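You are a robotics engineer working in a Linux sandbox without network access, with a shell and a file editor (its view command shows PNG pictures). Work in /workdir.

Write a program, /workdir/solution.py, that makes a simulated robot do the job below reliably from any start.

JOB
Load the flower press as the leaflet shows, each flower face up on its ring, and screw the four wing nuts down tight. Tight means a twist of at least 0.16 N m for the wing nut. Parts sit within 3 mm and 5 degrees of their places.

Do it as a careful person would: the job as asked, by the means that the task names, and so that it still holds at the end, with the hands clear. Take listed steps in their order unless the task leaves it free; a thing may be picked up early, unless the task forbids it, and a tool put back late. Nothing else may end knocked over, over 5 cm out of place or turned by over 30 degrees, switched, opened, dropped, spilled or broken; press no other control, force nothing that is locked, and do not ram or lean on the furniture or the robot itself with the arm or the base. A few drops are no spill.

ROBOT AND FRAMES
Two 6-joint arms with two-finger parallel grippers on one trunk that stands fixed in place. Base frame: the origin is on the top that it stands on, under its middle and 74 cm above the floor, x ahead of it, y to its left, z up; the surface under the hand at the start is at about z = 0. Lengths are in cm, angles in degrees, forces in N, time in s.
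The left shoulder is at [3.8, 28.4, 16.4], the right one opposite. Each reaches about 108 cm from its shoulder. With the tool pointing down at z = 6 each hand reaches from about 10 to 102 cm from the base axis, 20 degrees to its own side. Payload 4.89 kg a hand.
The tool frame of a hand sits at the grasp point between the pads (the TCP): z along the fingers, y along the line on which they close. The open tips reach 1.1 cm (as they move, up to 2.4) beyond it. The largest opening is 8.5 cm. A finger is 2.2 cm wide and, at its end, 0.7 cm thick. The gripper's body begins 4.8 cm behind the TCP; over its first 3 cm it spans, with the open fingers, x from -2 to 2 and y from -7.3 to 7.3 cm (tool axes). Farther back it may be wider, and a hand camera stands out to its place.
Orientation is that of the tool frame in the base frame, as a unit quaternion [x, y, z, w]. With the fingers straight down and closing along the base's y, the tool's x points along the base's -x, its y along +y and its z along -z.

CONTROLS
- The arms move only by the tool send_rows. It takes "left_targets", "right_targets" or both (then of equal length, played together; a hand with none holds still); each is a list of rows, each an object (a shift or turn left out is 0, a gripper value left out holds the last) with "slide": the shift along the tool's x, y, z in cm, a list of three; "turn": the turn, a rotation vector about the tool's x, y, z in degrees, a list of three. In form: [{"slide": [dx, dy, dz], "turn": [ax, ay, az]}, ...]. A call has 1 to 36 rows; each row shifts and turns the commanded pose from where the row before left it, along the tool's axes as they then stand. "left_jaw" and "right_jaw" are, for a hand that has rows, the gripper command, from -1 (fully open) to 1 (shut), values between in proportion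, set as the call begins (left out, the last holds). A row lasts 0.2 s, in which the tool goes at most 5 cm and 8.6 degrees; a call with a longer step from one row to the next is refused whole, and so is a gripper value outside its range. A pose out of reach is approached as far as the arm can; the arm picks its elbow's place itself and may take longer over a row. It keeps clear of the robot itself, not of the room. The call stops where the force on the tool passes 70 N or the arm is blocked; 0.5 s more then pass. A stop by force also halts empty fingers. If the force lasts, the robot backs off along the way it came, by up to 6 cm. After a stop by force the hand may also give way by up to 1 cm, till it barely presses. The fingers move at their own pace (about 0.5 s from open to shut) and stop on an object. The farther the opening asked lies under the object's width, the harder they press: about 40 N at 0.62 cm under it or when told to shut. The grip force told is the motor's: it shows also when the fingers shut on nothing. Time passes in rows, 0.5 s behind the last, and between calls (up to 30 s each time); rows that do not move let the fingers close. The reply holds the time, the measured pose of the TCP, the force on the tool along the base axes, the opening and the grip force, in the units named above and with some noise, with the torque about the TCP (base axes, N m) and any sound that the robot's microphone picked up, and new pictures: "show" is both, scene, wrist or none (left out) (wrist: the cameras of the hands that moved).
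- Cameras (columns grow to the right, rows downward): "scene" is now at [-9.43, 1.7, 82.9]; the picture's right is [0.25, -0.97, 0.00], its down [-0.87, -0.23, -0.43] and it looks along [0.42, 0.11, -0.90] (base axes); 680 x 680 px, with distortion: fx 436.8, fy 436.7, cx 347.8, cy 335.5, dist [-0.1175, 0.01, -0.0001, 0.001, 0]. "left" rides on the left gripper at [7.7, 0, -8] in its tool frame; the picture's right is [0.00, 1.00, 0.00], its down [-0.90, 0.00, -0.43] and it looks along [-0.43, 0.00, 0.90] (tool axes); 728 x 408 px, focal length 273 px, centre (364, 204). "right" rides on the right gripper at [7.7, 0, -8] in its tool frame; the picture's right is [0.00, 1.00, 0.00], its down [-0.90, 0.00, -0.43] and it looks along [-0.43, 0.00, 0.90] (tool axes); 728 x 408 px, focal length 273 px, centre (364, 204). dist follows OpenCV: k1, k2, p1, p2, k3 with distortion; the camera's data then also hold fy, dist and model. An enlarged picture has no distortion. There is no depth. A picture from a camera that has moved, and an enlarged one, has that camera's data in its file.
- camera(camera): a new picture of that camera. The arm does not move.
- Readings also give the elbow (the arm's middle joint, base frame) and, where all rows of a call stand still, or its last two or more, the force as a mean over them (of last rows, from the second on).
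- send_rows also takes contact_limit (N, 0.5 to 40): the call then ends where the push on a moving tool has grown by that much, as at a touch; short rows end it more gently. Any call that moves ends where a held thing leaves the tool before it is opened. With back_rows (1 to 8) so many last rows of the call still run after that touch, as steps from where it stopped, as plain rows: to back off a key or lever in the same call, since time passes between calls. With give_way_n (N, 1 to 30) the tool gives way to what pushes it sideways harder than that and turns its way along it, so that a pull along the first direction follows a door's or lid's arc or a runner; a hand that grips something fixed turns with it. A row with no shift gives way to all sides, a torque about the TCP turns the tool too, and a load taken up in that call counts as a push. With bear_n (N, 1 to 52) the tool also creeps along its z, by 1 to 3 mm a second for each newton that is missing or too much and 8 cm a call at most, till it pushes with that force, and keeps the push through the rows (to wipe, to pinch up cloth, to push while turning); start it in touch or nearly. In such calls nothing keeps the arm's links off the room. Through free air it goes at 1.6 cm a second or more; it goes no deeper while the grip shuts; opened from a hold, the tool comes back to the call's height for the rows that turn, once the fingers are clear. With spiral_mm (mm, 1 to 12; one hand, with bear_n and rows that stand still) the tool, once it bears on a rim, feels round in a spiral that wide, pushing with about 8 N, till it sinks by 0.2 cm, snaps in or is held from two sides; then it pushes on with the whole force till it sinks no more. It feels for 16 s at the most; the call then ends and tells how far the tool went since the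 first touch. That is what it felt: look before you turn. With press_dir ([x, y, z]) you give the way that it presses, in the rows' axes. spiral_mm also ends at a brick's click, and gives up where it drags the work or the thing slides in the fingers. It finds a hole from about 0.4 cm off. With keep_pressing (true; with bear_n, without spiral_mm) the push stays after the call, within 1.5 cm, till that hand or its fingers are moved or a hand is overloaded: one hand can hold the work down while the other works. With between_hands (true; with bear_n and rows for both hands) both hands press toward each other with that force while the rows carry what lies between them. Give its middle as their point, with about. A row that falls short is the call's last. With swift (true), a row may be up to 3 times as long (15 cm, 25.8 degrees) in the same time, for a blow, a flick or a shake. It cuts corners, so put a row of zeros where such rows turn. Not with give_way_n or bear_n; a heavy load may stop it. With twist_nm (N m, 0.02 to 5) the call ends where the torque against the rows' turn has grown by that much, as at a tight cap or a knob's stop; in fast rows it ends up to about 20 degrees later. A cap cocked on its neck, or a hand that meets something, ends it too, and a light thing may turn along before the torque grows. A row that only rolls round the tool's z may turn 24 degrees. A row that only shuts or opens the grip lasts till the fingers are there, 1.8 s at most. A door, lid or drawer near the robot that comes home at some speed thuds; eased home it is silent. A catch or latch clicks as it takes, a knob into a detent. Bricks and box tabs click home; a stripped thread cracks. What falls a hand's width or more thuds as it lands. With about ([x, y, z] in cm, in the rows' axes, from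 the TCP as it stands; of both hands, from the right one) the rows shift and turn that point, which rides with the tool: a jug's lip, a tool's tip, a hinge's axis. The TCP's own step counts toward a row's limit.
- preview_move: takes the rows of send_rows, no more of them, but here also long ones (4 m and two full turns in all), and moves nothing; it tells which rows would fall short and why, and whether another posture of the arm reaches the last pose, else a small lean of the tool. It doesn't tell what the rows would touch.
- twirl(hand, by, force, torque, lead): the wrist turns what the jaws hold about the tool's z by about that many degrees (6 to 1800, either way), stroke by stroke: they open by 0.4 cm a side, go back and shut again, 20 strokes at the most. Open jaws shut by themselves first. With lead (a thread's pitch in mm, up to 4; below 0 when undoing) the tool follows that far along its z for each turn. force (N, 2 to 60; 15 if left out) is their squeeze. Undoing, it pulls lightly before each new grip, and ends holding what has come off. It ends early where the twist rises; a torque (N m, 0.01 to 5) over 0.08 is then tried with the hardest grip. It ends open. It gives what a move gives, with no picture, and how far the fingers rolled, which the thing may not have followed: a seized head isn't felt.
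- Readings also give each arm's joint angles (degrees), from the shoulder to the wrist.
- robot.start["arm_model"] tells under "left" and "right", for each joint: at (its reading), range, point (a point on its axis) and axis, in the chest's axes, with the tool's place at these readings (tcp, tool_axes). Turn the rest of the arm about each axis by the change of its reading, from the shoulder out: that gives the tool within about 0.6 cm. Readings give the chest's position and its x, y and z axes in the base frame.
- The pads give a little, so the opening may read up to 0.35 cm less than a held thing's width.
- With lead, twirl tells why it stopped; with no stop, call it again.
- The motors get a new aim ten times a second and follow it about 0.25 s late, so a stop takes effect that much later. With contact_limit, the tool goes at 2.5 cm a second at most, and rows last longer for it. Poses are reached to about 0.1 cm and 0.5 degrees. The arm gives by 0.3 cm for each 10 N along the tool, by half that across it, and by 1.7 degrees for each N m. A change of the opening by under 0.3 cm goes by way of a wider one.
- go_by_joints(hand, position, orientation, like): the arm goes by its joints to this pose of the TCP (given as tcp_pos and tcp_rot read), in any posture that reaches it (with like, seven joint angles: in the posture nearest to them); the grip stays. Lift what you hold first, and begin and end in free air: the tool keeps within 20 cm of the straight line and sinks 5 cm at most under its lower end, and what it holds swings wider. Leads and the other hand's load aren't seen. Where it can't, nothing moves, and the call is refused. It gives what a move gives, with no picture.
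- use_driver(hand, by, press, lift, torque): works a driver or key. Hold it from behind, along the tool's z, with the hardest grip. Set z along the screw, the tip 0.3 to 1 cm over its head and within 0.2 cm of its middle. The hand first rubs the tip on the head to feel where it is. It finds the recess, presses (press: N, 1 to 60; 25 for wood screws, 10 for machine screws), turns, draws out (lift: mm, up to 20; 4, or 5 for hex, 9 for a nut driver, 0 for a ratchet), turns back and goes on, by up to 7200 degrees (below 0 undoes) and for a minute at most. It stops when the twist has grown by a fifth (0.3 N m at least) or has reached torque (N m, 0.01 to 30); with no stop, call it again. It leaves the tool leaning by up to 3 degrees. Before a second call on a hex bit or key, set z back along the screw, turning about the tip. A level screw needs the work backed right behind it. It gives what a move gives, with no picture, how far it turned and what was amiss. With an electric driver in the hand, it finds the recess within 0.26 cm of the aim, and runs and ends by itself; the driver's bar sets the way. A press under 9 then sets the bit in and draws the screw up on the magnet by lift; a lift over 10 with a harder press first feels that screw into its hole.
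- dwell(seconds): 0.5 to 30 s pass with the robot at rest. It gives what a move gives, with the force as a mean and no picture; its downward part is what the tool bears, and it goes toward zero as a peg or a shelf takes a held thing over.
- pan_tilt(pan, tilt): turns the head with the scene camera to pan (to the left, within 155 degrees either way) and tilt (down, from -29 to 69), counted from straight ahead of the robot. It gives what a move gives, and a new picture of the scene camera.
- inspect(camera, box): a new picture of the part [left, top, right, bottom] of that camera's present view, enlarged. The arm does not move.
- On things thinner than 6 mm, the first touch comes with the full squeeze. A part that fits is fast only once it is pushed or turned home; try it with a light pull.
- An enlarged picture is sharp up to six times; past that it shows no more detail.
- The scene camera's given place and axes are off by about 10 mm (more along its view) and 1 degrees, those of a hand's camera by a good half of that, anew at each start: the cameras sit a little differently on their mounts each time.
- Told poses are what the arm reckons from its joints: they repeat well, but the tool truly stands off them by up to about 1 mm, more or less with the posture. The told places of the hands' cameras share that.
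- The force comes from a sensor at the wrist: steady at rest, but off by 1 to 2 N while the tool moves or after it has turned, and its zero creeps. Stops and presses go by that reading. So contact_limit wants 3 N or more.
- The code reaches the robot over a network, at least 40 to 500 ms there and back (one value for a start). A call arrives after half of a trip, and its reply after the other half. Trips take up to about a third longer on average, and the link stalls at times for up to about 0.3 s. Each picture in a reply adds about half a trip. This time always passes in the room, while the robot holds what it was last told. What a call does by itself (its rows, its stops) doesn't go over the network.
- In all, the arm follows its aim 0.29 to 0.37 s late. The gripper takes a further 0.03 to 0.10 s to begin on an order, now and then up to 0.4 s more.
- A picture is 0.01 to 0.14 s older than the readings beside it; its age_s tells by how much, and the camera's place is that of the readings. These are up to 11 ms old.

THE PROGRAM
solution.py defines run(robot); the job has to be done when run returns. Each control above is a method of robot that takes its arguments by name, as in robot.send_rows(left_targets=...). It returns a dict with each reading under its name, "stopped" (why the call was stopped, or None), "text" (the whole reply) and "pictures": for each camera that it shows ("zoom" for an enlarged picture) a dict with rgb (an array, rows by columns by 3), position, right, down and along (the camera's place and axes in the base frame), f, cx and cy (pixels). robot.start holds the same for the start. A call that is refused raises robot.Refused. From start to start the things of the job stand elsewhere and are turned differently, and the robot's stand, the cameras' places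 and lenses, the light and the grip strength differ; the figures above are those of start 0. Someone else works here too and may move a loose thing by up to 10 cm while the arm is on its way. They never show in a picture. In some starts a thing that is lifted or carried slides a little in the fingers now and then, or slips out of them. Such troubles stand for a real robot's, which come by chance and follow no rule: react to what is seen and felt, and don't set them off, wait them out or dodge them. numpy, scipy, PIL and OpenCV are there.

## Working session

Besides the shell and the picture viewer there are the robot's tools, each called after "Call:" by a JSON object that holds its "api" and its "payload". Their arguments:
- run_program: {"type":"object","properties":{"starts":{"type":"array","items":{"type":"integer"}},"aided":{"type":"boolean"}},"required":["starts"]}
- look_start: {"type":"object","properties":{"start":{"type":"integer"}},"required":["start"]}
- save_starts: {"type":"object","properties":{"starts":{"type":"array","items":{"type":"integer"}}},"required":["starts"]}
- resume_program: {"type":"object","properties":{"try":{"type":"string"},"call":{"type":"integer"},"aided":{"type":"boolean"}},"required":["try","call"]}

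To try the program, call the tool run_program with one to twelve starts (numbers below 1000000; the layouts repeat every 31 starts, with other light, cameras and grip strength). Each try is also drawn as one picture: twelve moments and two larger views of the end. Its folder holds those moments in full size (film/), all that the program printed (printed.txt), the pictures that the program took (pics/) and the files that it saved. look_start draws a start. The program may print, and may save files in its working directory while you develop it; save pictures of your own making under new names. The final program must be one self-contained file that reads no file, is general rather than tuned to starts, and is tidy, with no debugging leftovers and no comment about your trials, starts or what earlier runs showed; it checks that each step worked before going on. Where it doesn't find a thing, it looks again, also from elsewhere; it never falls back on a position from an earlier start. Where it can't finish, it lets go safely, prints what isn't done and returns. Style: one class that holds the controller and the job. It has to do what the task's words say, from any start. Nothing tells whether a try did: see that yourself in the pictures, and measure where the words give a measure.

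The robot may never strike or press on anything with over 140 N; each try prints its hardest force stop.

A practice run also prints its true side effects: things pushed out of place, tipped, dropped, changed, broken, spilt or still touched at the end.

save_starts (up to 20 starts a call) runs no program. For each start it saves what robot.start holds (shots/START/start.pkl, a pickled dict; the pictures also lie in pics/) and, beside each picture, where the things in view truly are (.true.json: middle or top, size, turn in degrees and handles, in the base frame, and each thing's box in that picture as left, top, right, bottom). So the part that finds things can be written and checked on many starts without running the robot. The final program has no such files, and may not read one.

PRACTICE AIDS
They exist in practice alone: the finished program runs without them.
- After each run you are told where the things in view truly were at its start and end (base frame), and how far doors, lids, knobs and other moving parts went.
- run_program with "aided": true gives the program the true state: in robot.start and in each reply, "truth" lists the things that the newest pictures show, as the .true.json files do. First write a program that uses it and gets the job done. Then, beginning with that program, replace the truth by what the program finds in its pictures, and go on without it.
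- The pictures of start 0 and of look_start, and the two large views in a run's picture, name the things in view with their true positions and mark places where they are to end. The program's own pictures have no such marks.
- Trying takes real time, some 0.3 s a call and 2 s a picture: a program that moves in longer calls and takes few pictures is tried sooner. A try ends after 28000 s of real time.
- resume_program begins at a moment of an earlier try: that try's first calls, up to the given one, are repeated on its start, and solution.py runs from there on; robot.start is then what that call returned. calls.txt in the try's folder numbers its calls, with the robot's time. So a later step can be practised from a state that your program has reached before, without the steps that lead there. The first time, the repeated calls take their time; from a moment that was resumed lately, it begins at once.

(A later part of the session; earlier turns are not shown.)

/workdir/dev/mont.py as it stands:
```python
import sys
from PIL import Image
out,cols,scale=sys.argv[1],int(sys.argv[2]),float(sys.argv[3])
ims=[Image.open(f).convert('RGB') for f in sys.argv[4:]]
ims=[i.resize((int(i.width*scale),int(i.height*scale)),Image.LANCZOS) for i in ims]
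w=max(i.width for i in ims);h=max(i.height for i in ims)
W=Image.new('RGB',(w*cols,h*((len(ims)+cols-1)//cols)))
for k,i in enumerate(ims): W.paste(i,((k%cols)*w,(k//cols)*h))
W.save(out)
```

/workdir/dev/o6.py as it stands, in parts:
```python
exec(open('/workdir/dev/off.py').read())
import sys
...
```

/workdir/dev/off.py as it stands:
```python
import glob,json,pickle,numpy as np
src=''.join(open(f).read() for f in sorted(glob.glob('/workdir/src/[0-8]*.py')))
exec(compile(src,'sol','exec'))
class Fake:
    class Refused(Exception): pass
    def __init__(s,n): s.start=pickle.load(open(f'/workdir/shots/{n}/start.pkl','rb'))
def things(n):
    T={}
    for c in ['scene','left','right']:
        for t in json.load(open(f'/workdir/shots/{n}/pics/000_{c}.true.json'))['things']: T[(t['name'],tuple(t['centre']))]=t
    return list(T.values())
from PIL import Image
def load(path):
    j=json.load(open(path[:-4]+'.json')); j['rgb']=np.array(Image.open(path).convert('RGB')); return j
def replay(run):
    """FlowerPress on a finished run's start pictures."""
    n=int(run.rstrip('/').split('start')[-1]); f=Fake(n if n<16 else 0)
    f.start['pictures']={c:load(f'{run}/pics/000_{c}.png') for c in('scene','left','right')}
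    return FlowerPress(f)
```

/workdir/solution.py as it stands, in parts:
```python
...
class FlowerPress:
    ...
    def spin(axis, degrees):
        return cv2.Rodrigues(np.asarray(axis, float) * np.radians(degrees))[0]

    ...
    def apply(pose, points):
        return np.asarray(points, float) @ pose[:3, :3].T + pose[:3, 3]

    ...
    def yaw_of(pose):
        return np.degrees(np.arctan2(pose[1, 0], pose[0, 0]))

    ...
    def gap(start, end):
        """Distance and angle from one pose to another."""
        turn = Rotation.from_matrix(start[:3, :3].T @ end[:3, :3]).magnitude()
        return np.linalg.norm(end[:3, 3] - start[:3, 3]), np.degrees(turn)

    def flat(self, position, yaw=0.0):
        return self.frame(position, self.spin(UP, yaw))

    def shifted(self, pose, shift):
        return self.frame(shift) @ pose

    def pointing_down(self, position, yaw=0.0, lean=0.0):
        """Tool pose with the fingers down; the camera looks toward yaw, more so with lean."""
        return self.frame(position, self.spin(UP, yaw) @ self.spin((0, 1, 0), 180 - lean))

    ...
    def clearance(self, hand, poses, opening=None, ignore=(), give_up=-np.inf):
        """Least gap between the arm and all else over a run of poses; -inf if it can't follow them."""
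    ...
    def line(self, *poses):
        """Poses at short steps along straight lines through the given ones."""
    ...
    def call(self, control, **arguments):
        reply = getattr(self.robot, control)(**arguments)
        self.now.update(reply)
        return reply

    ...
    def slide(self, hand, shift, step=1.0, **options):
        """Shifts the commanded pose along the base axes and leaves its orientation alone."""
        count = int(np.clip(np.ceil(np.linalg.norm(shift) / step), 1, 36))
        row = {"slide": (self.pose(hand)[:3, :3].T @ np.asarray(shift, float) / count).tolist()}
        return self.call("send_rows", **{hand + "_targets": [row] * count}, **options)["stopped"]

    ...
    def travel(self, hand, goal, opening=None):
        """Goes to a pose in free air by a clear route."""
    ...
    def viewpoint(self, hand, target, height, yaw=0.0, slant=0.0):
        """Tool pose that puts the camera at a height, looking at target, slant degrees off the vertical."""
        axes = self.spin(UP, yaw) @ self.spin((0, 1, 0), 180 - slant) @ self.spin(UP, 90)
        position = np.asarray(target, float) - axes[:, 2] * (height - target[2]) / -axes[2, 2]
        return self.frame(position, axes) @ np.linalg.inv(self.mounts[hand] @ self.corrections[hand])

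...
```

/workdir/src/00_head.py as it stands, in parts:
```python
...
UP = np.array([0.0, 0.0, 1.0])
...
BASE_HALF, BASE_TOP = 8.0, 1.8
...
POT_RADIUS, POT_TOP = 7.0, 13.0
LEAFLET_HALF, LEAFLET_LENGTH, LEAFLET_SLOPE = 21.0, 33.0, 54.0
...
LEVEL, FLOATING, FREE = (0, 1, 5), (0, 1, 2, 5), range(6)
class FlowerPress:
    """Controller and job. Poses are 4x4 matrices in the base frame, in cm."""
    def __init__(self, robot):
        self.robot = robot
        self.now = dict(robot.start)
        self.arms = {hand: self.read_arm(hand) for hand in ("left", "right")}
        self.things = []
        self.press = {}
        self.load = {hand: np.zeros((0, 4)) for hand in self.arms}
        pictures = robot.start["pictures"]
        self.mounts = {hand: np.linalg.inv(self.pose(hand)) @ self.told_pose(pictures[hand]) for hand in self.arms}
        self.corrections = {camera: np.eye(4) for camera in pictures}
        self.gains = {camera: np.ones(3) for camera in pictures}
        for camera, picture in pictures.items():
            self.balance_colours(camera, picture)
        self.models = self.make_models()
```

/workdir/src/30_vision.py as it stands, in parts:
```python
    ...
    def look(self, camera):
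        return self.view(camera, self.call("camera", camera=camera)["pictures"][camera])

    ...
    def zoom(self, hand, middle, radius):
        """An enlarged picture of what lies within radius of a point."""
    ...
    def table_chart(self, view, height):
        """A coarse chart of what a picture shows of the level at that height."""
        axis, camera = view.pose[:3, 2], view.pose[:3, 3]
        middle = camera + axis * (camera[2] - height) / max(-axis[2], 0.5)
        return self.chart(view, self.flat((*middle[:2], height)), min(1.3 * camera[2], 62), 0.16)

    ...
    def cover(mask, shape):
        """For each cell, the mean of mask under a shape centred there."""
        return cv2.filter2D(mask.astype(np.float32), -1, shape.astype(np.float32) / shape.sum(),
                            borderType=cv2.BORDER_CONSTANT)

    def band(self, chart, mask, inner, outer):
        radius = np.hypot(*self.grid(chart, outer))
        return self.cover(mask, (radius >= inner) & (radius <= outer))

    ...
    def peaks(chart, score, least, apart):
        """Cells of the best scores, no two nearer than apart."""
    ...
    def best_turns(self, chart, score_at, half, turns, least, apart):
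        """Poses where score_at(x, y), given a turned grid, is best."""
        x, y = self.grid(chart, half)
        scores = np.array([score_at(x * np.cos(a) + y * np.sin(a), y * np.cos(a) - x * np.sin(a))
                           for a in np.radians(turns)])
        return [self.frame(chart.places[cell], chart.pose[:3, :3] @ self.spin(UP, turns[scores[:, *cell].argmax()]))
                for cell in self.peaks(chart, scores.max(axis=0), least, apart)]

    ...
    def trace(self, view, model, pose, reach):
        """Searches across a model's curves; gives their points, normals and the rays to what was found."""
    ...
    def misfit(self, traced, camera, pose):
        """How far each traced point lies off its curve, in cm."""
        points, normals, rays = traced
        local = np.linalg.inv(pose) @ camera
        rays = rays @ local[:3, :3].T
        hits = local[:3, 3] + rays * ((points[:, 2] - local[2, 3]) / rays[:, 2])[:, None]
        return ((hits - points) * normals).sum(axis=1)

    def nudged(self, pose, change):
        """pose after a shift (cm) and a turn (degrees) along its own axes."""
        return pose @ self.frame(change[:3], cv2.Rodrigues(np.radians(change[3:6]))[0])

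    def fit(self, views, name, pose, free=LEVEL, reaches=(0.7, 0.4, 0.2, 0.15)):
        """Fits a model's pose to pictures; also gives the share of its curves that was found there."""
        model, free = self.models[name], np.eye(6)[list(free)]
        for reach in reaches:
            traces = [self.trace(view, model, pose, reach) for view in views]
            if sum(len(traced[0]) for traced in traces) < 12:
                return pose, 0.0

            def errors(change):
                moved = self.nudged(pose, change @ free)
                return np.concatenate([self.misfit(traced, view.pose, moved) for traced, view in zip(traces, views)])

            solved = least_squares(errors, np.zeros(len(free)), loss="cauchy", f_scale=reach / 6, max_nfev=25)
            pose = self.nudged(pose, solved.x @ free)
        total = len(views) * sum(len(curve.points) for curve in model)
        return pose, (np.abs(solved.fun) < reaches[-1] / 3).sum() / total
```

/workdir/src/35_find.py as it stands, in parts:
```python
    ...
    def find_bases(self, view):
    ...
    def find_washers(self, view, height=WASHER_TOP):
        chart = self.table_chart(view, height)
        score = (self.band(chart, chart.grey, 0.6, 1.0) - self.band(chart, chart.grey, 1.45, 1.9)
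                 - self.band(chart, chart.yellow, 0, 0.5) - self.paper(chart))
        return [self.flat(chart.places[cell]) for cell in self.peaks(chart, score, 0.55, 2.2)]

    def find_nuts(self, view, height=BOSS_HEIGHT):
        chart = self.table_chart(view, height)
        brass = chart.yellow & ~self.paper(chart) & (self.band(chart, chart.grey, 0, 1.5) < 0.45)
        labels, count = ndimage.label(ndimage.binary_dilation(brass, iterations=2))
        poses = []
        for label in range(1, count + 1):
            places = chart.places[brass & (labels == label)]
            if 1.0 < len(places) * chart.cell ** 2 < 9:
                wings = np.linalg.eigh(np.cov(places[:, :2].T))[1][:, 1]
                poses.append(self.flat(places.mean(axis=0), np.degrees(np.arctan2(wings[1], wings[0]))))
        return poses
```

View /tmp/m.png

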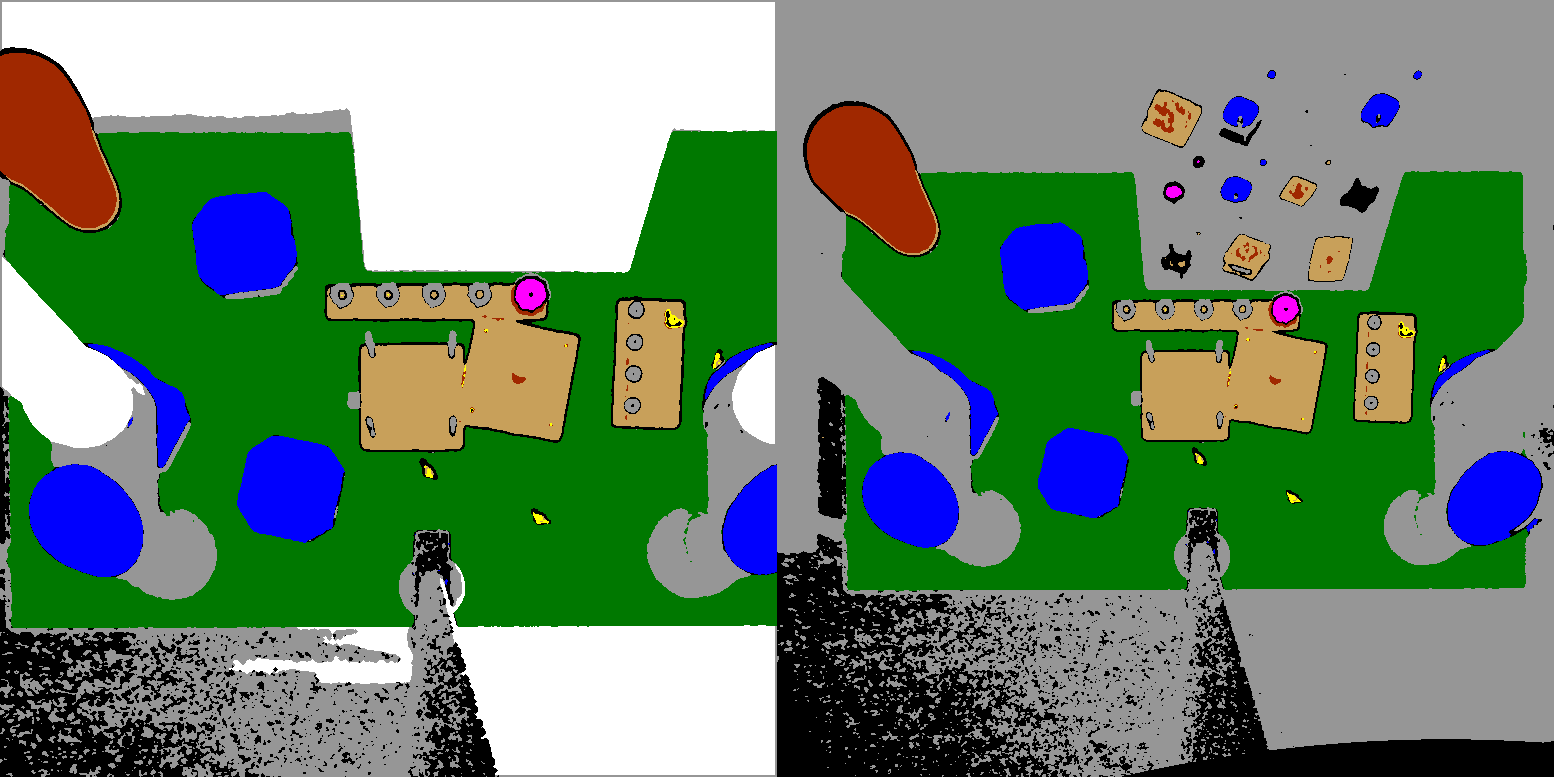

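```bash
cd /workdir; python3 - <<'E'
p='src/35_find.py'; t=open(p).read()
old=t[t.index('        score = (self.band(chart, chart.grey, 0.6, 1.0)'):t.index('    def find_nuts')]
t=t.replace(old,'''        ground = chart.green | chart.wood | chart.brown | chart.blue
        score = (np.minimum(self.band(chart, chart.grey, 0.6, 1.0), self.band(chart, ground, 1.6, 2.1))
                 - self.band(chart, chart.yellow, 0, 0.5) - self.paper(chart))
        return [self.flat(chart.places[cell]) for cell in self.peaks(chart, score, 0.65, 2.2)]

''')
t+='''    def find_pots(self, view):
        chart = self.table_chart(view, POT_TOP)
        score = self.band(chart, chart.brown, 0, POT_RADIUS)
        return [self.flat(chart.places[cell]) for cell in self.peaks(chart, score, 0.85, 3 * POT_RADIUS)]

    def find_leaflets(self, view):
        """Poses of the leaflet's face, from the middle of its foot line."""
        chart = self.table_chart(view, 0)
        paper = self.paper(chart)

        def score(x, y):
            behind, within = (x > 0) & (x < 2), np.abs(y) < LEAFLET_HALF
            around = ((x > -1.5) & (x <= 0) & within) | (behind & ~within & (np.abs(y) < LEAFLET_HALF + 4))
            return self.cover(paper, behind & within) - self.cover(paper | ~chart.seen, around)

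        feet = self.best_turns(chart, score, LEAFLET_HALF + 4, range(-24, 25, 4), 0.8, 200)
        return [self.nudged(foot, (0, 0, 0, 0, -LEAFLET_SLOPE, 0)) for foot in feet]

'''
open(p,'w').write(t)
E
cat > src/40_survey.py <<'E'
    # -------------------------------------------------------------- survey

    def note(self, kind, pose):
        """Keeps a thing in mind, or corrects the place of one that is known already."""
        for thing in self.known(kind):
            if self.gap(thing.pose, pose)[0] < 2.4:
                thing.pose = pose
                return thing
        self.things.append(SimpleNamespace(kind=kind, pose=pose))
        return self.things[-1]

    def known(self, kind):
        return [thing for thing in self.things if thing.kind == kind]

    def forget(self, *gone):
        self.things = [thing for thing in self.things if not any(thing is other for other in gone)]

    def heading(self, hand, point):
        """Direction from an arm's foot to a point."""
        x, y, _ = np.asarray(point) - self.arms[hand].points[0]
        return np.degrees(np.arctan2(y, x))

    def park(self, hand):
        foot = self.arms[hand].points[0]
        side = np.sign(foot[1])
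        goal = self.pointing_down((foot[0] + 16, foot[1] + 40 * side, 38), 45 * side)
        if self.gap(self.pose(hand), goal)[0] > 2:
            self.travel(hand, goal)

    def overview(self):
        """Finds the press and the tall things near it with the head camera."""
        for hand in self.arms:
            self.slide(hand, (0, 0, max(0, 38 - self.pose(hand)[2, 3])), step=4)
        for hand in self.arms:
            self.park(hand)
        pan, tilt = self.now["head pan, tilt"]
        view = self.look("scene")
        for turn in (20, -20, 0, None):
            bases = self.find_bases(view)
            if bases:
                break
            if turn is None:
                raise RuntimeError("the press is nowhere to be seen")
            view = self.view("scene", self.call("pan_tilt", pan=pan + turn, tilt=tilt - 4)["pictures"]["scene"])
        for kind, finder in (("leaflet", self.find_leaflets), ("pot", self.find_pots)):
            for pose in finder(view):
                self.note(kind, pose)
        seen = self.fit([view], "base", self.on_level(bases[0], BASE_TOP, view), reaches=(1.0, 0.6))[0]
        self.stack, self.bolts = self.note("stack", seen), self.note("bolts", seen)

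    def on_level(self, pose, height, view):
        """pose moved along the line of sight to a height."""
        camera = view.pose[:3, 3]
        return self.flat(camera + (pose[:3, 3] - camera) * (height - camera[2]) / (pose[2, 3] - camera[2]),
                         self.yaw_of(pose))

    def calibrate(self, hand):
        """Looks at the press from several sides; solves for its place and for how the camera sits."""
        press = self.stack.pose
        home = self.heading(hand, press[:3, 3])
        views, traces = [], []
        for turn, height, ahead, aside in ((0, 36, 8, 0), (-120, 26, 6, 6), (-120, 26, 10, -7), (0, 24, 6, -7),
                                           (0, 24, 6, 7), (120, 26, 10, 7), (120, 26, 6, -6), (60, 22, 5, 0)):
            place = press[:3, 3] + self.spin(UP, home + turn) @ (self.mounts[hand][0, 3] - ahead, aside, 0)
            goal = self.pointing_down((*place[:2], height + self.mounts[hand][2, 3]), home + turn)
            if self.clearance(hand, [goal]) < 1.5:
                continue
            self.travel(hand, goal)
            view = self.zoom(hand, press[:3, 3], 13)
            for base in self.find_bases(view)[:1]:
                base, share = self.fit([view], "base", base, FREE, (0.4, 0.2, 0.15))
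                if share > 0.5 and self.gap(base, press)[0] < 6:
                    views.append(view)
                    traces.append(self.trace(view, self.models["base"], base, 0.15))
                    press = self.on_level(base, BASE_TOP, view)
        if len(views) < 4:
            raise RuntimeError(f"the {hand} camera does not get a clear view of the press")

        def errors(change):
            correction, pose = self.nudged(np.eye(4), change[:6]), self.nudged(press, change[6:] @ np.eye(6)[LEVEL])
            return np.concatenate([self.misfit(traced, view.told @ correction, pose)
                                   for traced, view in zip(traces, views)] + [change[:6] * 0.01])

        change = np.zeros(9)
        for scale in (0.5, 0.05):
            change = least_squares(errors, change, loss="soft_l1", f_scale=scale).x
        self.corrections[hand] = self.nudged(np.eye(4), change[:6])
        self.press[hand] = self.nudged(press, change[6:] @ np.eye(6)[LEVEL])
        self.debug("calibrate", hand, len(views), change[:6], self.press[hand][:3, 3], self.yaw_of(self.press[hand]), np.median(np.abs(errors(change))))
        shift = self.press[hand][:3, 3] - self.stack.pose[:3, 3]
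        for thing in self.known("leaflet") + self.known("pot"):
            thing.pose = self.shifted(thing.pose, shift)
        self.stack.pose = self.bolts.pose = self.press[hand]

    def in_press(self, pose):
        """Whether a pose lies over the base or its tabs."""
        x, y, _ = np.abs(self.apply(np.linalg.inv(self.bolts.pose), pose[:3, 3]))
        return max(x, y) < BASE_HALF or (x < 1.5 and y < BASE_HALF + 2.5)

    def take_stock(self, view):
        """Notes the loose things in a picture."""
        for kind, finder in self.finders.items():
            for pose in finder(view):
                if not self.in_press(pose):
                    self.note(kind, pose)

    def survey(self, hand):
        """Looks over the hand's half of the table from above."""
        side = np.sign(self.arms[hand].points[0][1])
        for ahead, aside, yaw in ((4, 8, 180), (-12, 18, 0), (8, 32, 90 * side)):
            target = self.bolts.pose[:3, 3] + (ahead, aside * side, 0)
            goals = [self.viewpoint(hand, target, 44, yaw + turn) for turn in (0, 45, -45, 90, -90, 180)]
            for goal in [goal for goal in goals if self.clearance(hand, [goal]) > 1.5][:1]:
                self.travel(hand, goal)
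                self.take_stock(self.look(hand))

E
sed -i 's/^LEVEL, FLOATING, FREE = .*/LEVEL, FLOATING, FREE = [0, 1, 5], [0, 1, 2, 5], [0, 1, 2, 3, 4, 5]/' src/00_head.py
sed -i 's/np.eye(6)\[list(free)\]/np.eye(6)[free]/' src/30_vision.py
python3 - <<'E'
p='/workdir/src/00_head.py'; t=open(p).read()
t=t.replace("        self.press = {}\n","        self.press = {}\n        self.stack = self.bolts = None\n")
t=t.rstrip('\n')+'''
        self.finders = {"pad": self.find_pads, "board": self.find_boards, "daisy": self.find_daisies,
                        "gerbera": self.find_gerberas, "washer": self.find_washers, "nut": self.find_nuts}

'''
open(p,'w').write(t)
E
cat > dev/hooks.py <<'E'

import pickle, os
np.set_printoptions(precision=2,suppress=True,linewidth=200)
def _debug(s,*a):
    print(f"[{s.now['t']:.0f}s #{getattr(s,'ncalls',0)}]",*[round(float(x),3) if isinstance(x,(float,np.floating)) else x for x in a],flush=True)
FlowerPress.debug=_debug
_call=FlowerPress.call
def _counted(s,control,**k):
    s.ncalls=getattr(s,'ncalls',0)+1
    return _call(s,control,**k)
FlowerPress.call=_counted
STATE=('things','press','stack','bolts','corrections','gains','mounts','load','ncalls')
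def checkpoint(s,name):
    d={k:v for k,v in s.__dict__.items() if k not in ('robot','now','arms','models','finders')}
    d['start']={k:v for k,v in s.robot.start.items() if k in('arm_model','pictures')}
    pickle.dump(d,open(f'ck_{name}_{s.ncalls}.pkl','wb')); s.debug('checkpoint',name)
def restore(robot,blob):
    import base64,zlib
    d=pickle.loads(zlib.decompress(base64.b85decode(blob)))
    st=d.pop('start')
    for p in st['pictures'].values(): p['rgb']=np.zeros(p['rgb'],np.uint8)
    robot.start.update(st)
    s=FlowerPress(robot); s.__dict__.update(d); return s
def show(s,h,tag=''):
    t=s.now
    s.debug(tag, h, t[h+'_tcp_pos'], 'F', t[h+'_wrist_force'], 'T', t[h+'_torque'], 'w', t[h+'_width'], t[h+'_finger_force'], t.get('stopped') or '')
def truth(rep,name):
    return [(t['centre'],t['yaw'],t['tilt']) for t in rep.get('truth',[]) if t['name']==name]
E
cat > dev/mk.sh <<'E'
#!/bin/bash
# mk.sh experiment.py [checkpoint.pkl]
cat /workdir/src/[0-8]*.py /workdir/dev/hooks.py "$1" > /workdir/solution.py
if [ -n "$2" ]; then python3 - "$2" >> /workdir/solution.py <<'P'
import sys,pickle,base64,zlib
d=pickle.load(open(sys.argv[1],'rb'))
for p in d['start']['pictures'].values(): p['rgb']=p['rgb'].shape
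print('BLOB=%r'%base64.b85encode(zlib.compress(pickle.dumps(d))).decode())
P
fi
python3 -m py_compile /workdir/solution.py
E
cat >> dev/off.py <<'E'
np.set_printoptions(precision=2,suppress=True,linewidth=200)
FlowerPress.debug=lambda s,*a: print(*[round(float(x),3) if isinstance(x,(float,np.floating)) else x for x in a])
def from_ck(path):
    d=pickle.load(open(path,'rb')); f=Fake(0); f.start.update(d.pop('start')); s=FlowerPress(f); s.__dict__.update(d); return s
E
python3 - <<'E'
exec(open('/workdir/dev/off.py').read())
import os,time; os.chdir('/workdir')
for r in ('012_start0','012_start5','012_start12','011_start7','011_start11'):
    s=replay('runs/'+r); v=s.view('scene',load(sorted(glob.glob(f'runs/{r}/pics/*scene.png'))[1]))
    t=time.time(); print(r,[(p[:3,3],np.degrees(np.arctan2(p[1,0],p[0,0])).round()) for p in s.find_leaflets(v)],[p[:3,3] for p in s.find_pots(v)],[p[:2,3] for p in s.find_washers(v)],time.time()-t)
print({k:v for k,v in s.robot.start.items() if 'head' in k})
E
```

```text
012_start0 [(array([54.74,  5.37,  0.  ]), np.float64(-4.0))] [array([62.47, 61.9 , 13.  ])] [array([ 26.45, -23.18]), array([ 31.73, -23.34]), array([ 36.85, -23.34]), array([31.73, 21.78]), array([ 41.97, -23.34]), array([31.41,  3.54]), array([ 3.73, 48.34]), array([ 13.33, -40.3 ])] 1.4398131370544434
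012_start5 [(array([ 51.17, -10.  ,   0.  ]), np.float64(0.0))] [array([60.19, 53.78, 13.  ])] [array([ 28.73, -30.63]), array([ 33.69, -30.79]), array([ 38.65, -31.11]), array([29.53, 12.89]), array([ 43.45, -31.27]), array([ 1.85, 48.25]), array([  2.65, -47.59]), array([38.97, -2.63]), array([ 12.09, -38.31])] 1.1944408416748047
012_start12 [(array([-33.2 , -35.97,   0.  ]), np.float64(0.0))] [array([59.22, 52.98, 13.  ])] [array([ 22.36, -31.11]), array([ 27.16, -31.91]), array([ 32.12, -32.71]), array([28.6 , -5.51]), array([28.76, 12.41]), array([ 36.76, -33.35]), array([ 1.08, 47.77]), array([37.72,  9.69]), array([ 11.16, -38.31]), array([37.72, -2.95])] 1.1133952140808105
011_start7 [(array([54.86,  0.25,  0.  ]), np.float64(0.0))] [array([66.27, 62.15, 13.  ])] [array([ 24.6 , -33.27]), array([ 28.92, -30.55]), array([ 33.24, -27.83]), array([ 37.72, -25.27]), array([31.16,  2.57]), array([31.32, 21.13]), array([ 3.64, 47.85])] 1.320249319076538
011_start11 [(array([-33.65, -33.71,   0.  ]), np.float64(0.0))] [array([62.35, 36.58, 13.  ])] [array([ 31.04, -25.48]), array([40.32, -9.96]), array([ 40.32, -23.24]), array([26.56, -9.64]), array([  2.72, -48.84]), array([31.36, -6.92])] 1.4384911060333252
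{'head pan, tilt': [-14.1, 64.8]}
```

```bash
cd /workdir; python3 - <<'E'
p='src/35_find.py'; t=open(p).read()
old=t[t.index('            behind, within = '):t.index('        return [self.nudged(foot')]
t=t.replace(old,'''            behind, within = (x > 0) & (x < 2), np.abs(y) < LEAFLET_HALF
            ends = behind & ~within & (np.abs(y) < LEAFLET_HALF + 4)
            return (self.cover(paper, behind & within) + self.cover(chart.green, ends) / 2
                    + self.cover(chart.green | chart.wood | chart.brown, (x > -2) & (x <= 0) & within))

        feet = self.best_turns(chart, score, LEAFLET_HALF + 4, range(-24, 25, 2), 1.8, 200)
''')
open(p,'w').write(t)
E
python3 - <<'E'
exec(open('/workdir/dev/off.py').read())
import os,time; os.chdir('/workdir')
for r in ('012_start0','012_start5','012_start12','011_start7','011_start11'):
    s=replay('runs/'+r); v=s.view('scene',load(sorted(glob.glob(f'runs/{r}/pics/*scene.png'))[1]))
    t=time.time(); print(r,[(p[:3,3],np.degrees(np.arctan2(p[1,0],p[0,0])).round()) for p in s.find_leaflets(v)],time.time()-t)
E
cat > dev/e8.py <<'E'
def run(robot):
    s=FlowerPress(robot)
    s.overview()
    for h in ('right','left'):
        s.calibrate(h); s.survey(h); s.park(h)
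    for t in s.things: s.debug(t.kind,t.pose[:3,3],s.yaw_of(t.pose))
    checkpoint(s,'survey')
E
dev/mk.sh dev/e8.py
```

```text
012_start0 [(array([54.74,  4.73,  0.  ]), np.float64(-2.0))] 2.2443082332611084
012_start5 [(array([51.17, -9.84,  0.  ]), np.float64(0.0))] 2.937800645828247
012_start12 [(array([49.84, -2.53,  0.  ]), np.float64(2.0))] 2.509566307067871
011_start7 [(array([54.7 ,  0.25,  0.  ]), np.float64(0.0))] 2.4128382205963135
011_start11 [(array([ 54.83, -24.43,   0.  ]), np.float64(-2.0))] 2.3324601650238037
```

Call:
{"api": "run_program", "payload": {"starts": [0,12]}}

```text
start 0: the program ran to its end; ended at 127 s after 52 calls; force stops 0; side effects: none; picture: runs/013_start0/film.png
truly, at the start (base frame, cm): blotter pad middle [25.0, 32.4, 2.9], turned -75.0 degrees; blotter pad middle [25.8, 52.3, 2.9], turned -108.0 degrees; blotter pad middle [48.2, 42.5, 2.9], turned -101.0 degrees; daisy head middle [46.7, 19.1, 2.3], turned -91.0 degrees; daisy head middle [46.5, 11.9, 2.3], turned -91.0 degrees; daisy head middle [46.4, 4.7, 2.3], turned -91.0 degrees; daisy head middle [46.2, -2.5, 2.3], turned -91.0 degrees; gerbera head middle [46.1, -10.5, 2.3], turned -91.0 degrees; press top board middle [24.1, -7.6, 4.6], turned -68.0 degrees; washer middle [25.0, -22.2, 1.9], turned -90.0 degrees; washer middle [30.0, -22.2, 1.9], turned -90.0 degrees; washer middle [35.0, -22.2, 1.9], turned -90.0 degrees; washer middle [40.0, -22.2, 1.9], turned -90.0 degrees; wing nut middle [43.5, -34.9, 1.0], turned 174.0 degrees; wing nut middle [53.5, -26.6, 1.0], turned -13.0 degrees; wing nut middle [10.9, -22.8, 1.0], turned 160.0 degrees
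truly, at the end (base frame, cm): blotter pad middle [25.0, 32.4, 2.9], turned -75.0 degrees; blotter pad middle [25.8, 52.3, 2.9], turned -108.0 degrees; blotter pad middle [48.2, 42.5, 2.9], turned -101.0 degrees; daisy head middle [46.7, 19.1, 2.3], turned -91.0 degrees; daisy head middle [46.5, 11.9, 2.3], turned -91.0 degrees; daisy head middle [46.4, 4.7, 2.3], turned -91.0 degrees; daisy head middle [46.2, -2.5, 2.3], turned -91.0 degrees; gerbera head middle [46.1, -10.5, 2.3], turned -91.0 degrees; press top board middle [24.1, -7.6, 4.6], turned -68.0 degrees; washer middle [25.0, -22.2, 1.9], turned -90.0 degrees; washer middle [30.0, -22.2, 1.9], turned -90.0 degrees; washer middle [35.0, -22.2, 1.9], turned -90.0 degrees; washer middle [40.0, -22.2, 1.9], turned -90.0 degrees; wing nut middle [43.5, -34.9, 1.0], turned 174.0 degrees; wing nut middle [53.5, -26.6, 1.0], turned -13.0 degrees; wing nut middle [10.9, -22.8, 1.0], turned 160.0 degrees
[50s #22] calibrate right 8 [ 0.44  0.22  0.16 -0.14  0.04  0.28] [30.65 12.93  1.8 ] -0.121 0.027
[101s #45] calibrate left 8 [ 0.29  0.23 -0.56  0.32  0.37 -0.37] [30.44 12.96  1.8 ] -0.047 0.012
[127s #52] leaflet [52.56  3.93  0.  ] -2.0
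[127s #52] stack [30.44 12.96  1.8 ] -0.047
[127s #52] bolts [30.44 12.96  1.8 ] -0.047
[127s #52] pad [48.21 42.54  3.43] 79.001
[127s #52] pad [25.9  52.38  3.37] 72.326
[127s #52] pad [25.04 32.52  3.4 ] 14.883
[127s #52] board [24.2  -7.64  3.91] 22.025
[127s #52] daisy [46.06 -2.54  2.5 ] 0.0
[127s #52] daisy [46.66 19.23  2.5 ] 0.0
[127s #52] daisy [46.22  4.66  2.5 ] 0.0
[127s #52] daisy [46.52 11.96  2.5 ] 0.0
[127s #52] gerbera [ 45.9  -10.22   2.5 ] 0.0
[127s #52] washer [ 25.08 -22.61   2.  ] 0.0
[127s #52] washer [ 30.04 -22.61   2.  ] 0.0
[127s #52] washer [ 35.   -22.45   2.  ] 0.0
[127s #52] washer [ 39.96 -22.45   2.  ] 0.0
[127s #52] nut [ 37.79 -35.28   1.  ] -142.954
[127s #52] nut [ 43.29 -34.77   1.  ] 169.549
[127s #52] nut [ 53.42 -26.62   1.  ] 149.097
[127s #52] nut [ 11.05 -22.75   1.  ] 144.53
[127s #52] nut [ 27.64 -22.2    1.  ] -174.083
[127s #52] nut [ 31.68 -19.61   1.  ] -179.841
[127s #52] washer [10.84 42.51  2.  ] 0.0
[127s #52] checkpoint survey

start 12: the program ran to its end; ended at 146 s after 51 calls; force stops 0; side effects: none; picture: runs/013_start12/film.png
truly, at the start (base frame, cm): blotter pad middle [18.8, 18.3, 2.9], turned -69.0 degrees; blotter pad middle [29.5, 43.1, 2.9], turned -88.0 degrees; blotter pad middle [48.3, 29.8, 2.9], turned -82.0 degrees; daisy head middle [46.0, 13.8, 2.3], turned -90.0 degrees; daisy head middle [46.0, 6.6, 2.3], turned -90.0 degrees; daisy head middle [46.0, -0.6, 2.3], turned -90.0 degrees; daisy head middle [46.0, -7.8, 2.3], turned -90.0 degrees; gerbera head middle [46.0, -15.8, 2.3], turned -90.0 degrees; press top board middle [31.9, -17.5, 4.6], turned -97.0 degrees; washer middle [28.3, -32.8, 1.9], turned -99.0 degrees; washer middle [33.2, -33.5,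 1.9], turned -99.0 degrees; washer middle [38.1, -34.3, 1.9], turned -99.0 degrees; wing nut middle [10.0, -7.2, 1.0], turned -81.0 degrees; wing nut middle [7.1, -21.1, 1.0], turned -127.0 degrees; wing nut middle [54.9, -40.0, 1.0], turned 151.0 degrees; wing nut middle [45.4, -27.1, 1.0], turned 53.0 degrees
truly, at the end (base frame, cm): blotter pad middle [18.8, 18.3, 2.9], turned -69.0 degrees; blotter pad middle [29.5, 43.1, 2.9], turned -88.0 degrees; blotter pad middle [48.3, 29.8, 2.9], turned -82.0 degrees; daisy head middle [46.0, 13.8, 2.3], turned -90.0 degrees; daisy head middle [46.0, 6.6, 2.3], turned -90.0 degrees; daisy head middle [46.0, -0.6, 2.3], turned -90.0 degrees; daisy head middle [46.0, -7.8, 2.3], turned -90.0 degrees; gerbera head middle [46.0, -15.8, 2.3], turned -90.0 degrees; press top board middle [31.9, -17.5, 4.6], turned -97.0 degrees; washer middle [23.3, -32.0, 1.9], turned -99.0 degrees; washer middle [28.3, -32.8, 1.9], turned -99.0 degrees; washer middle [33.2, -33.5, 1.9], turned -99.0 degrees; washer middle [38.1, -34.3, 1.9], turned -99.0 degrees; wing nut middle [10.0, -7.2, 1.0], turned -81.0 degrees; wing nut middle [7.1, -21.1, 1.0], turned -127.0 degrees; wing nut middle [54.9, -40.0, 1.0], turned 151.0 degrees
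[56s #21] calibrate right 8 [ 0.44  0.47  0.11  0.67  0.81 -0.82] [30.59  2.98  1.8 ] -0.014 0.018
[117s #44] calibrate left 8 [ 0.02  0.24  0.87  0.25 -0.34  0.41] [30.51  2.92  1.8 ] 0.068 0.011
[146s #51] leaflet [50.68 -3.06  0.  ] 2.0
[146s #51] pot [60.07 52.46 13.  ] 0.0
[146s #51] stack [30.51  2.92  1.8 ] 0.068
[146s #51] bolts [30.51  2.92  1.8 ] 0.068
[146s #51] pad [29.5  43.07  3.34] 1.792
[146s #51] pad [48.23 29.75  3.4 ] 8.438
[146s #51] board [ 32.02 -17.53   3.96] 82.841
[146s #51] daisy [45.95  6.6   2.5 ] 0.0
[146s #51] daisy [45.95 13.8   2.5 ] 0.0
[146s #51] daisy [46.02 -0.73  2.5 ] 0.0
[146s #51] daisy [45.94 -7.87  2.5 ] 0.0
[146s #51] gerbera [ 45.94 -15.71   2.5 ] 0.0
[146s #51] washer [ 33.38 -33.53   2.  ] 0.0
[146s #51] washer [ 38.18 -34.17   2.  ] 0.0
[146s #51] washer [ 23.59 -32.13   2.  ] 0.0
[146s #51] washer [ 28.42 -33.05   2.  ] 0.0
[146s #51] nut [  7.2  -21.04   1.  ] 62.376
[146s #51] nut [10.31 -7.19  1.  ] 89.558
[146s #51] nut [ 45.42 -27.24   1.  ] 78.541
[146s #51] nut [ 54.9  -40.13   1.  ] 134.415
[146s #51] pad [18.8  18.21  3.41] 21.224
[146s #51] washer [24.92 12.09  2.  ] 0.0
[146s #51] washer [  6.68 -56.87   2.  ] 0.0
[146s #51] nut [ 26.48 -32.48   1.  ] 174.198
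[146s #51] nut [ 30.46 -33.08   1.  ] 172.341
[146s #51] washer [ 9.22 45.35  2.  ] 0.0
[146s #51] checkpoint survey
```

```bash
cd /workdir; ls runs/013_start0 runs/013_start0/pics | tr '\n' ' '; cat > dev/o7.py <<'E'
exec(open('/workdir/dev/off.py').read())
import sys
def maskpic(s,c):
    im=np.zeros(c.seen.shape+(3,),np.uint8)
    for m,col in (('green',(0,120,0)),('blue',(0,0,255)),('wood',(200,160,90)),('brown',(160,40,0)),('yellow',(255,255,0)),('pink',(255,0,255)),('grey',(150,150,150))): im[getattr(c,m)]=col
    return im[::-1,::-1]
E
python3 dev/mont.py /tmp/m.png 2 1 $(ls runs/013_start0/pics/*_right.png | tail -3) $(ls runs/013_start0/pics/*_scene.png | tail -1)
```

```text
runs/013_start0: calls.txt ck_survey_52.pkl film film.png pics printed.txt solution.py  runs/013_start0/pics: 000_left.json 000_left.png 000_right.json 000_right.png 000_scene.json 000_scene.png 006_scene.json 006_scene.png 010_zoom.json 010_zoom.png 013_zoom.json 013_zoom.png 015_zoom.json 015_zoom.png 018_zoom.json 018_zoom.png 020_zoom.json 020_zoom.png 023_zoom.json 023_zoom.png 025_zoom.json 025_zoom.png 028_zoom.json 028_zoom.png 030_right.json 030_right.png 033_right.json 033_right.png 036_right.json 036_right.png 040_zoom.json 040_zoom.png 043_zoom.json 043_zoom.png 045_zoom.json 045_zoom.png 048_zoom.json 048_zoom.png 050_zoom.json 050_zoom.png 053_zoom.json 053_zoom.png 055_zoom.json 055_zoom.png 058_zoom.json 058_zoom.png 061_left.json 061_left.png 064_left.json 064_left.png 066_left.json 066_left.png 
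```

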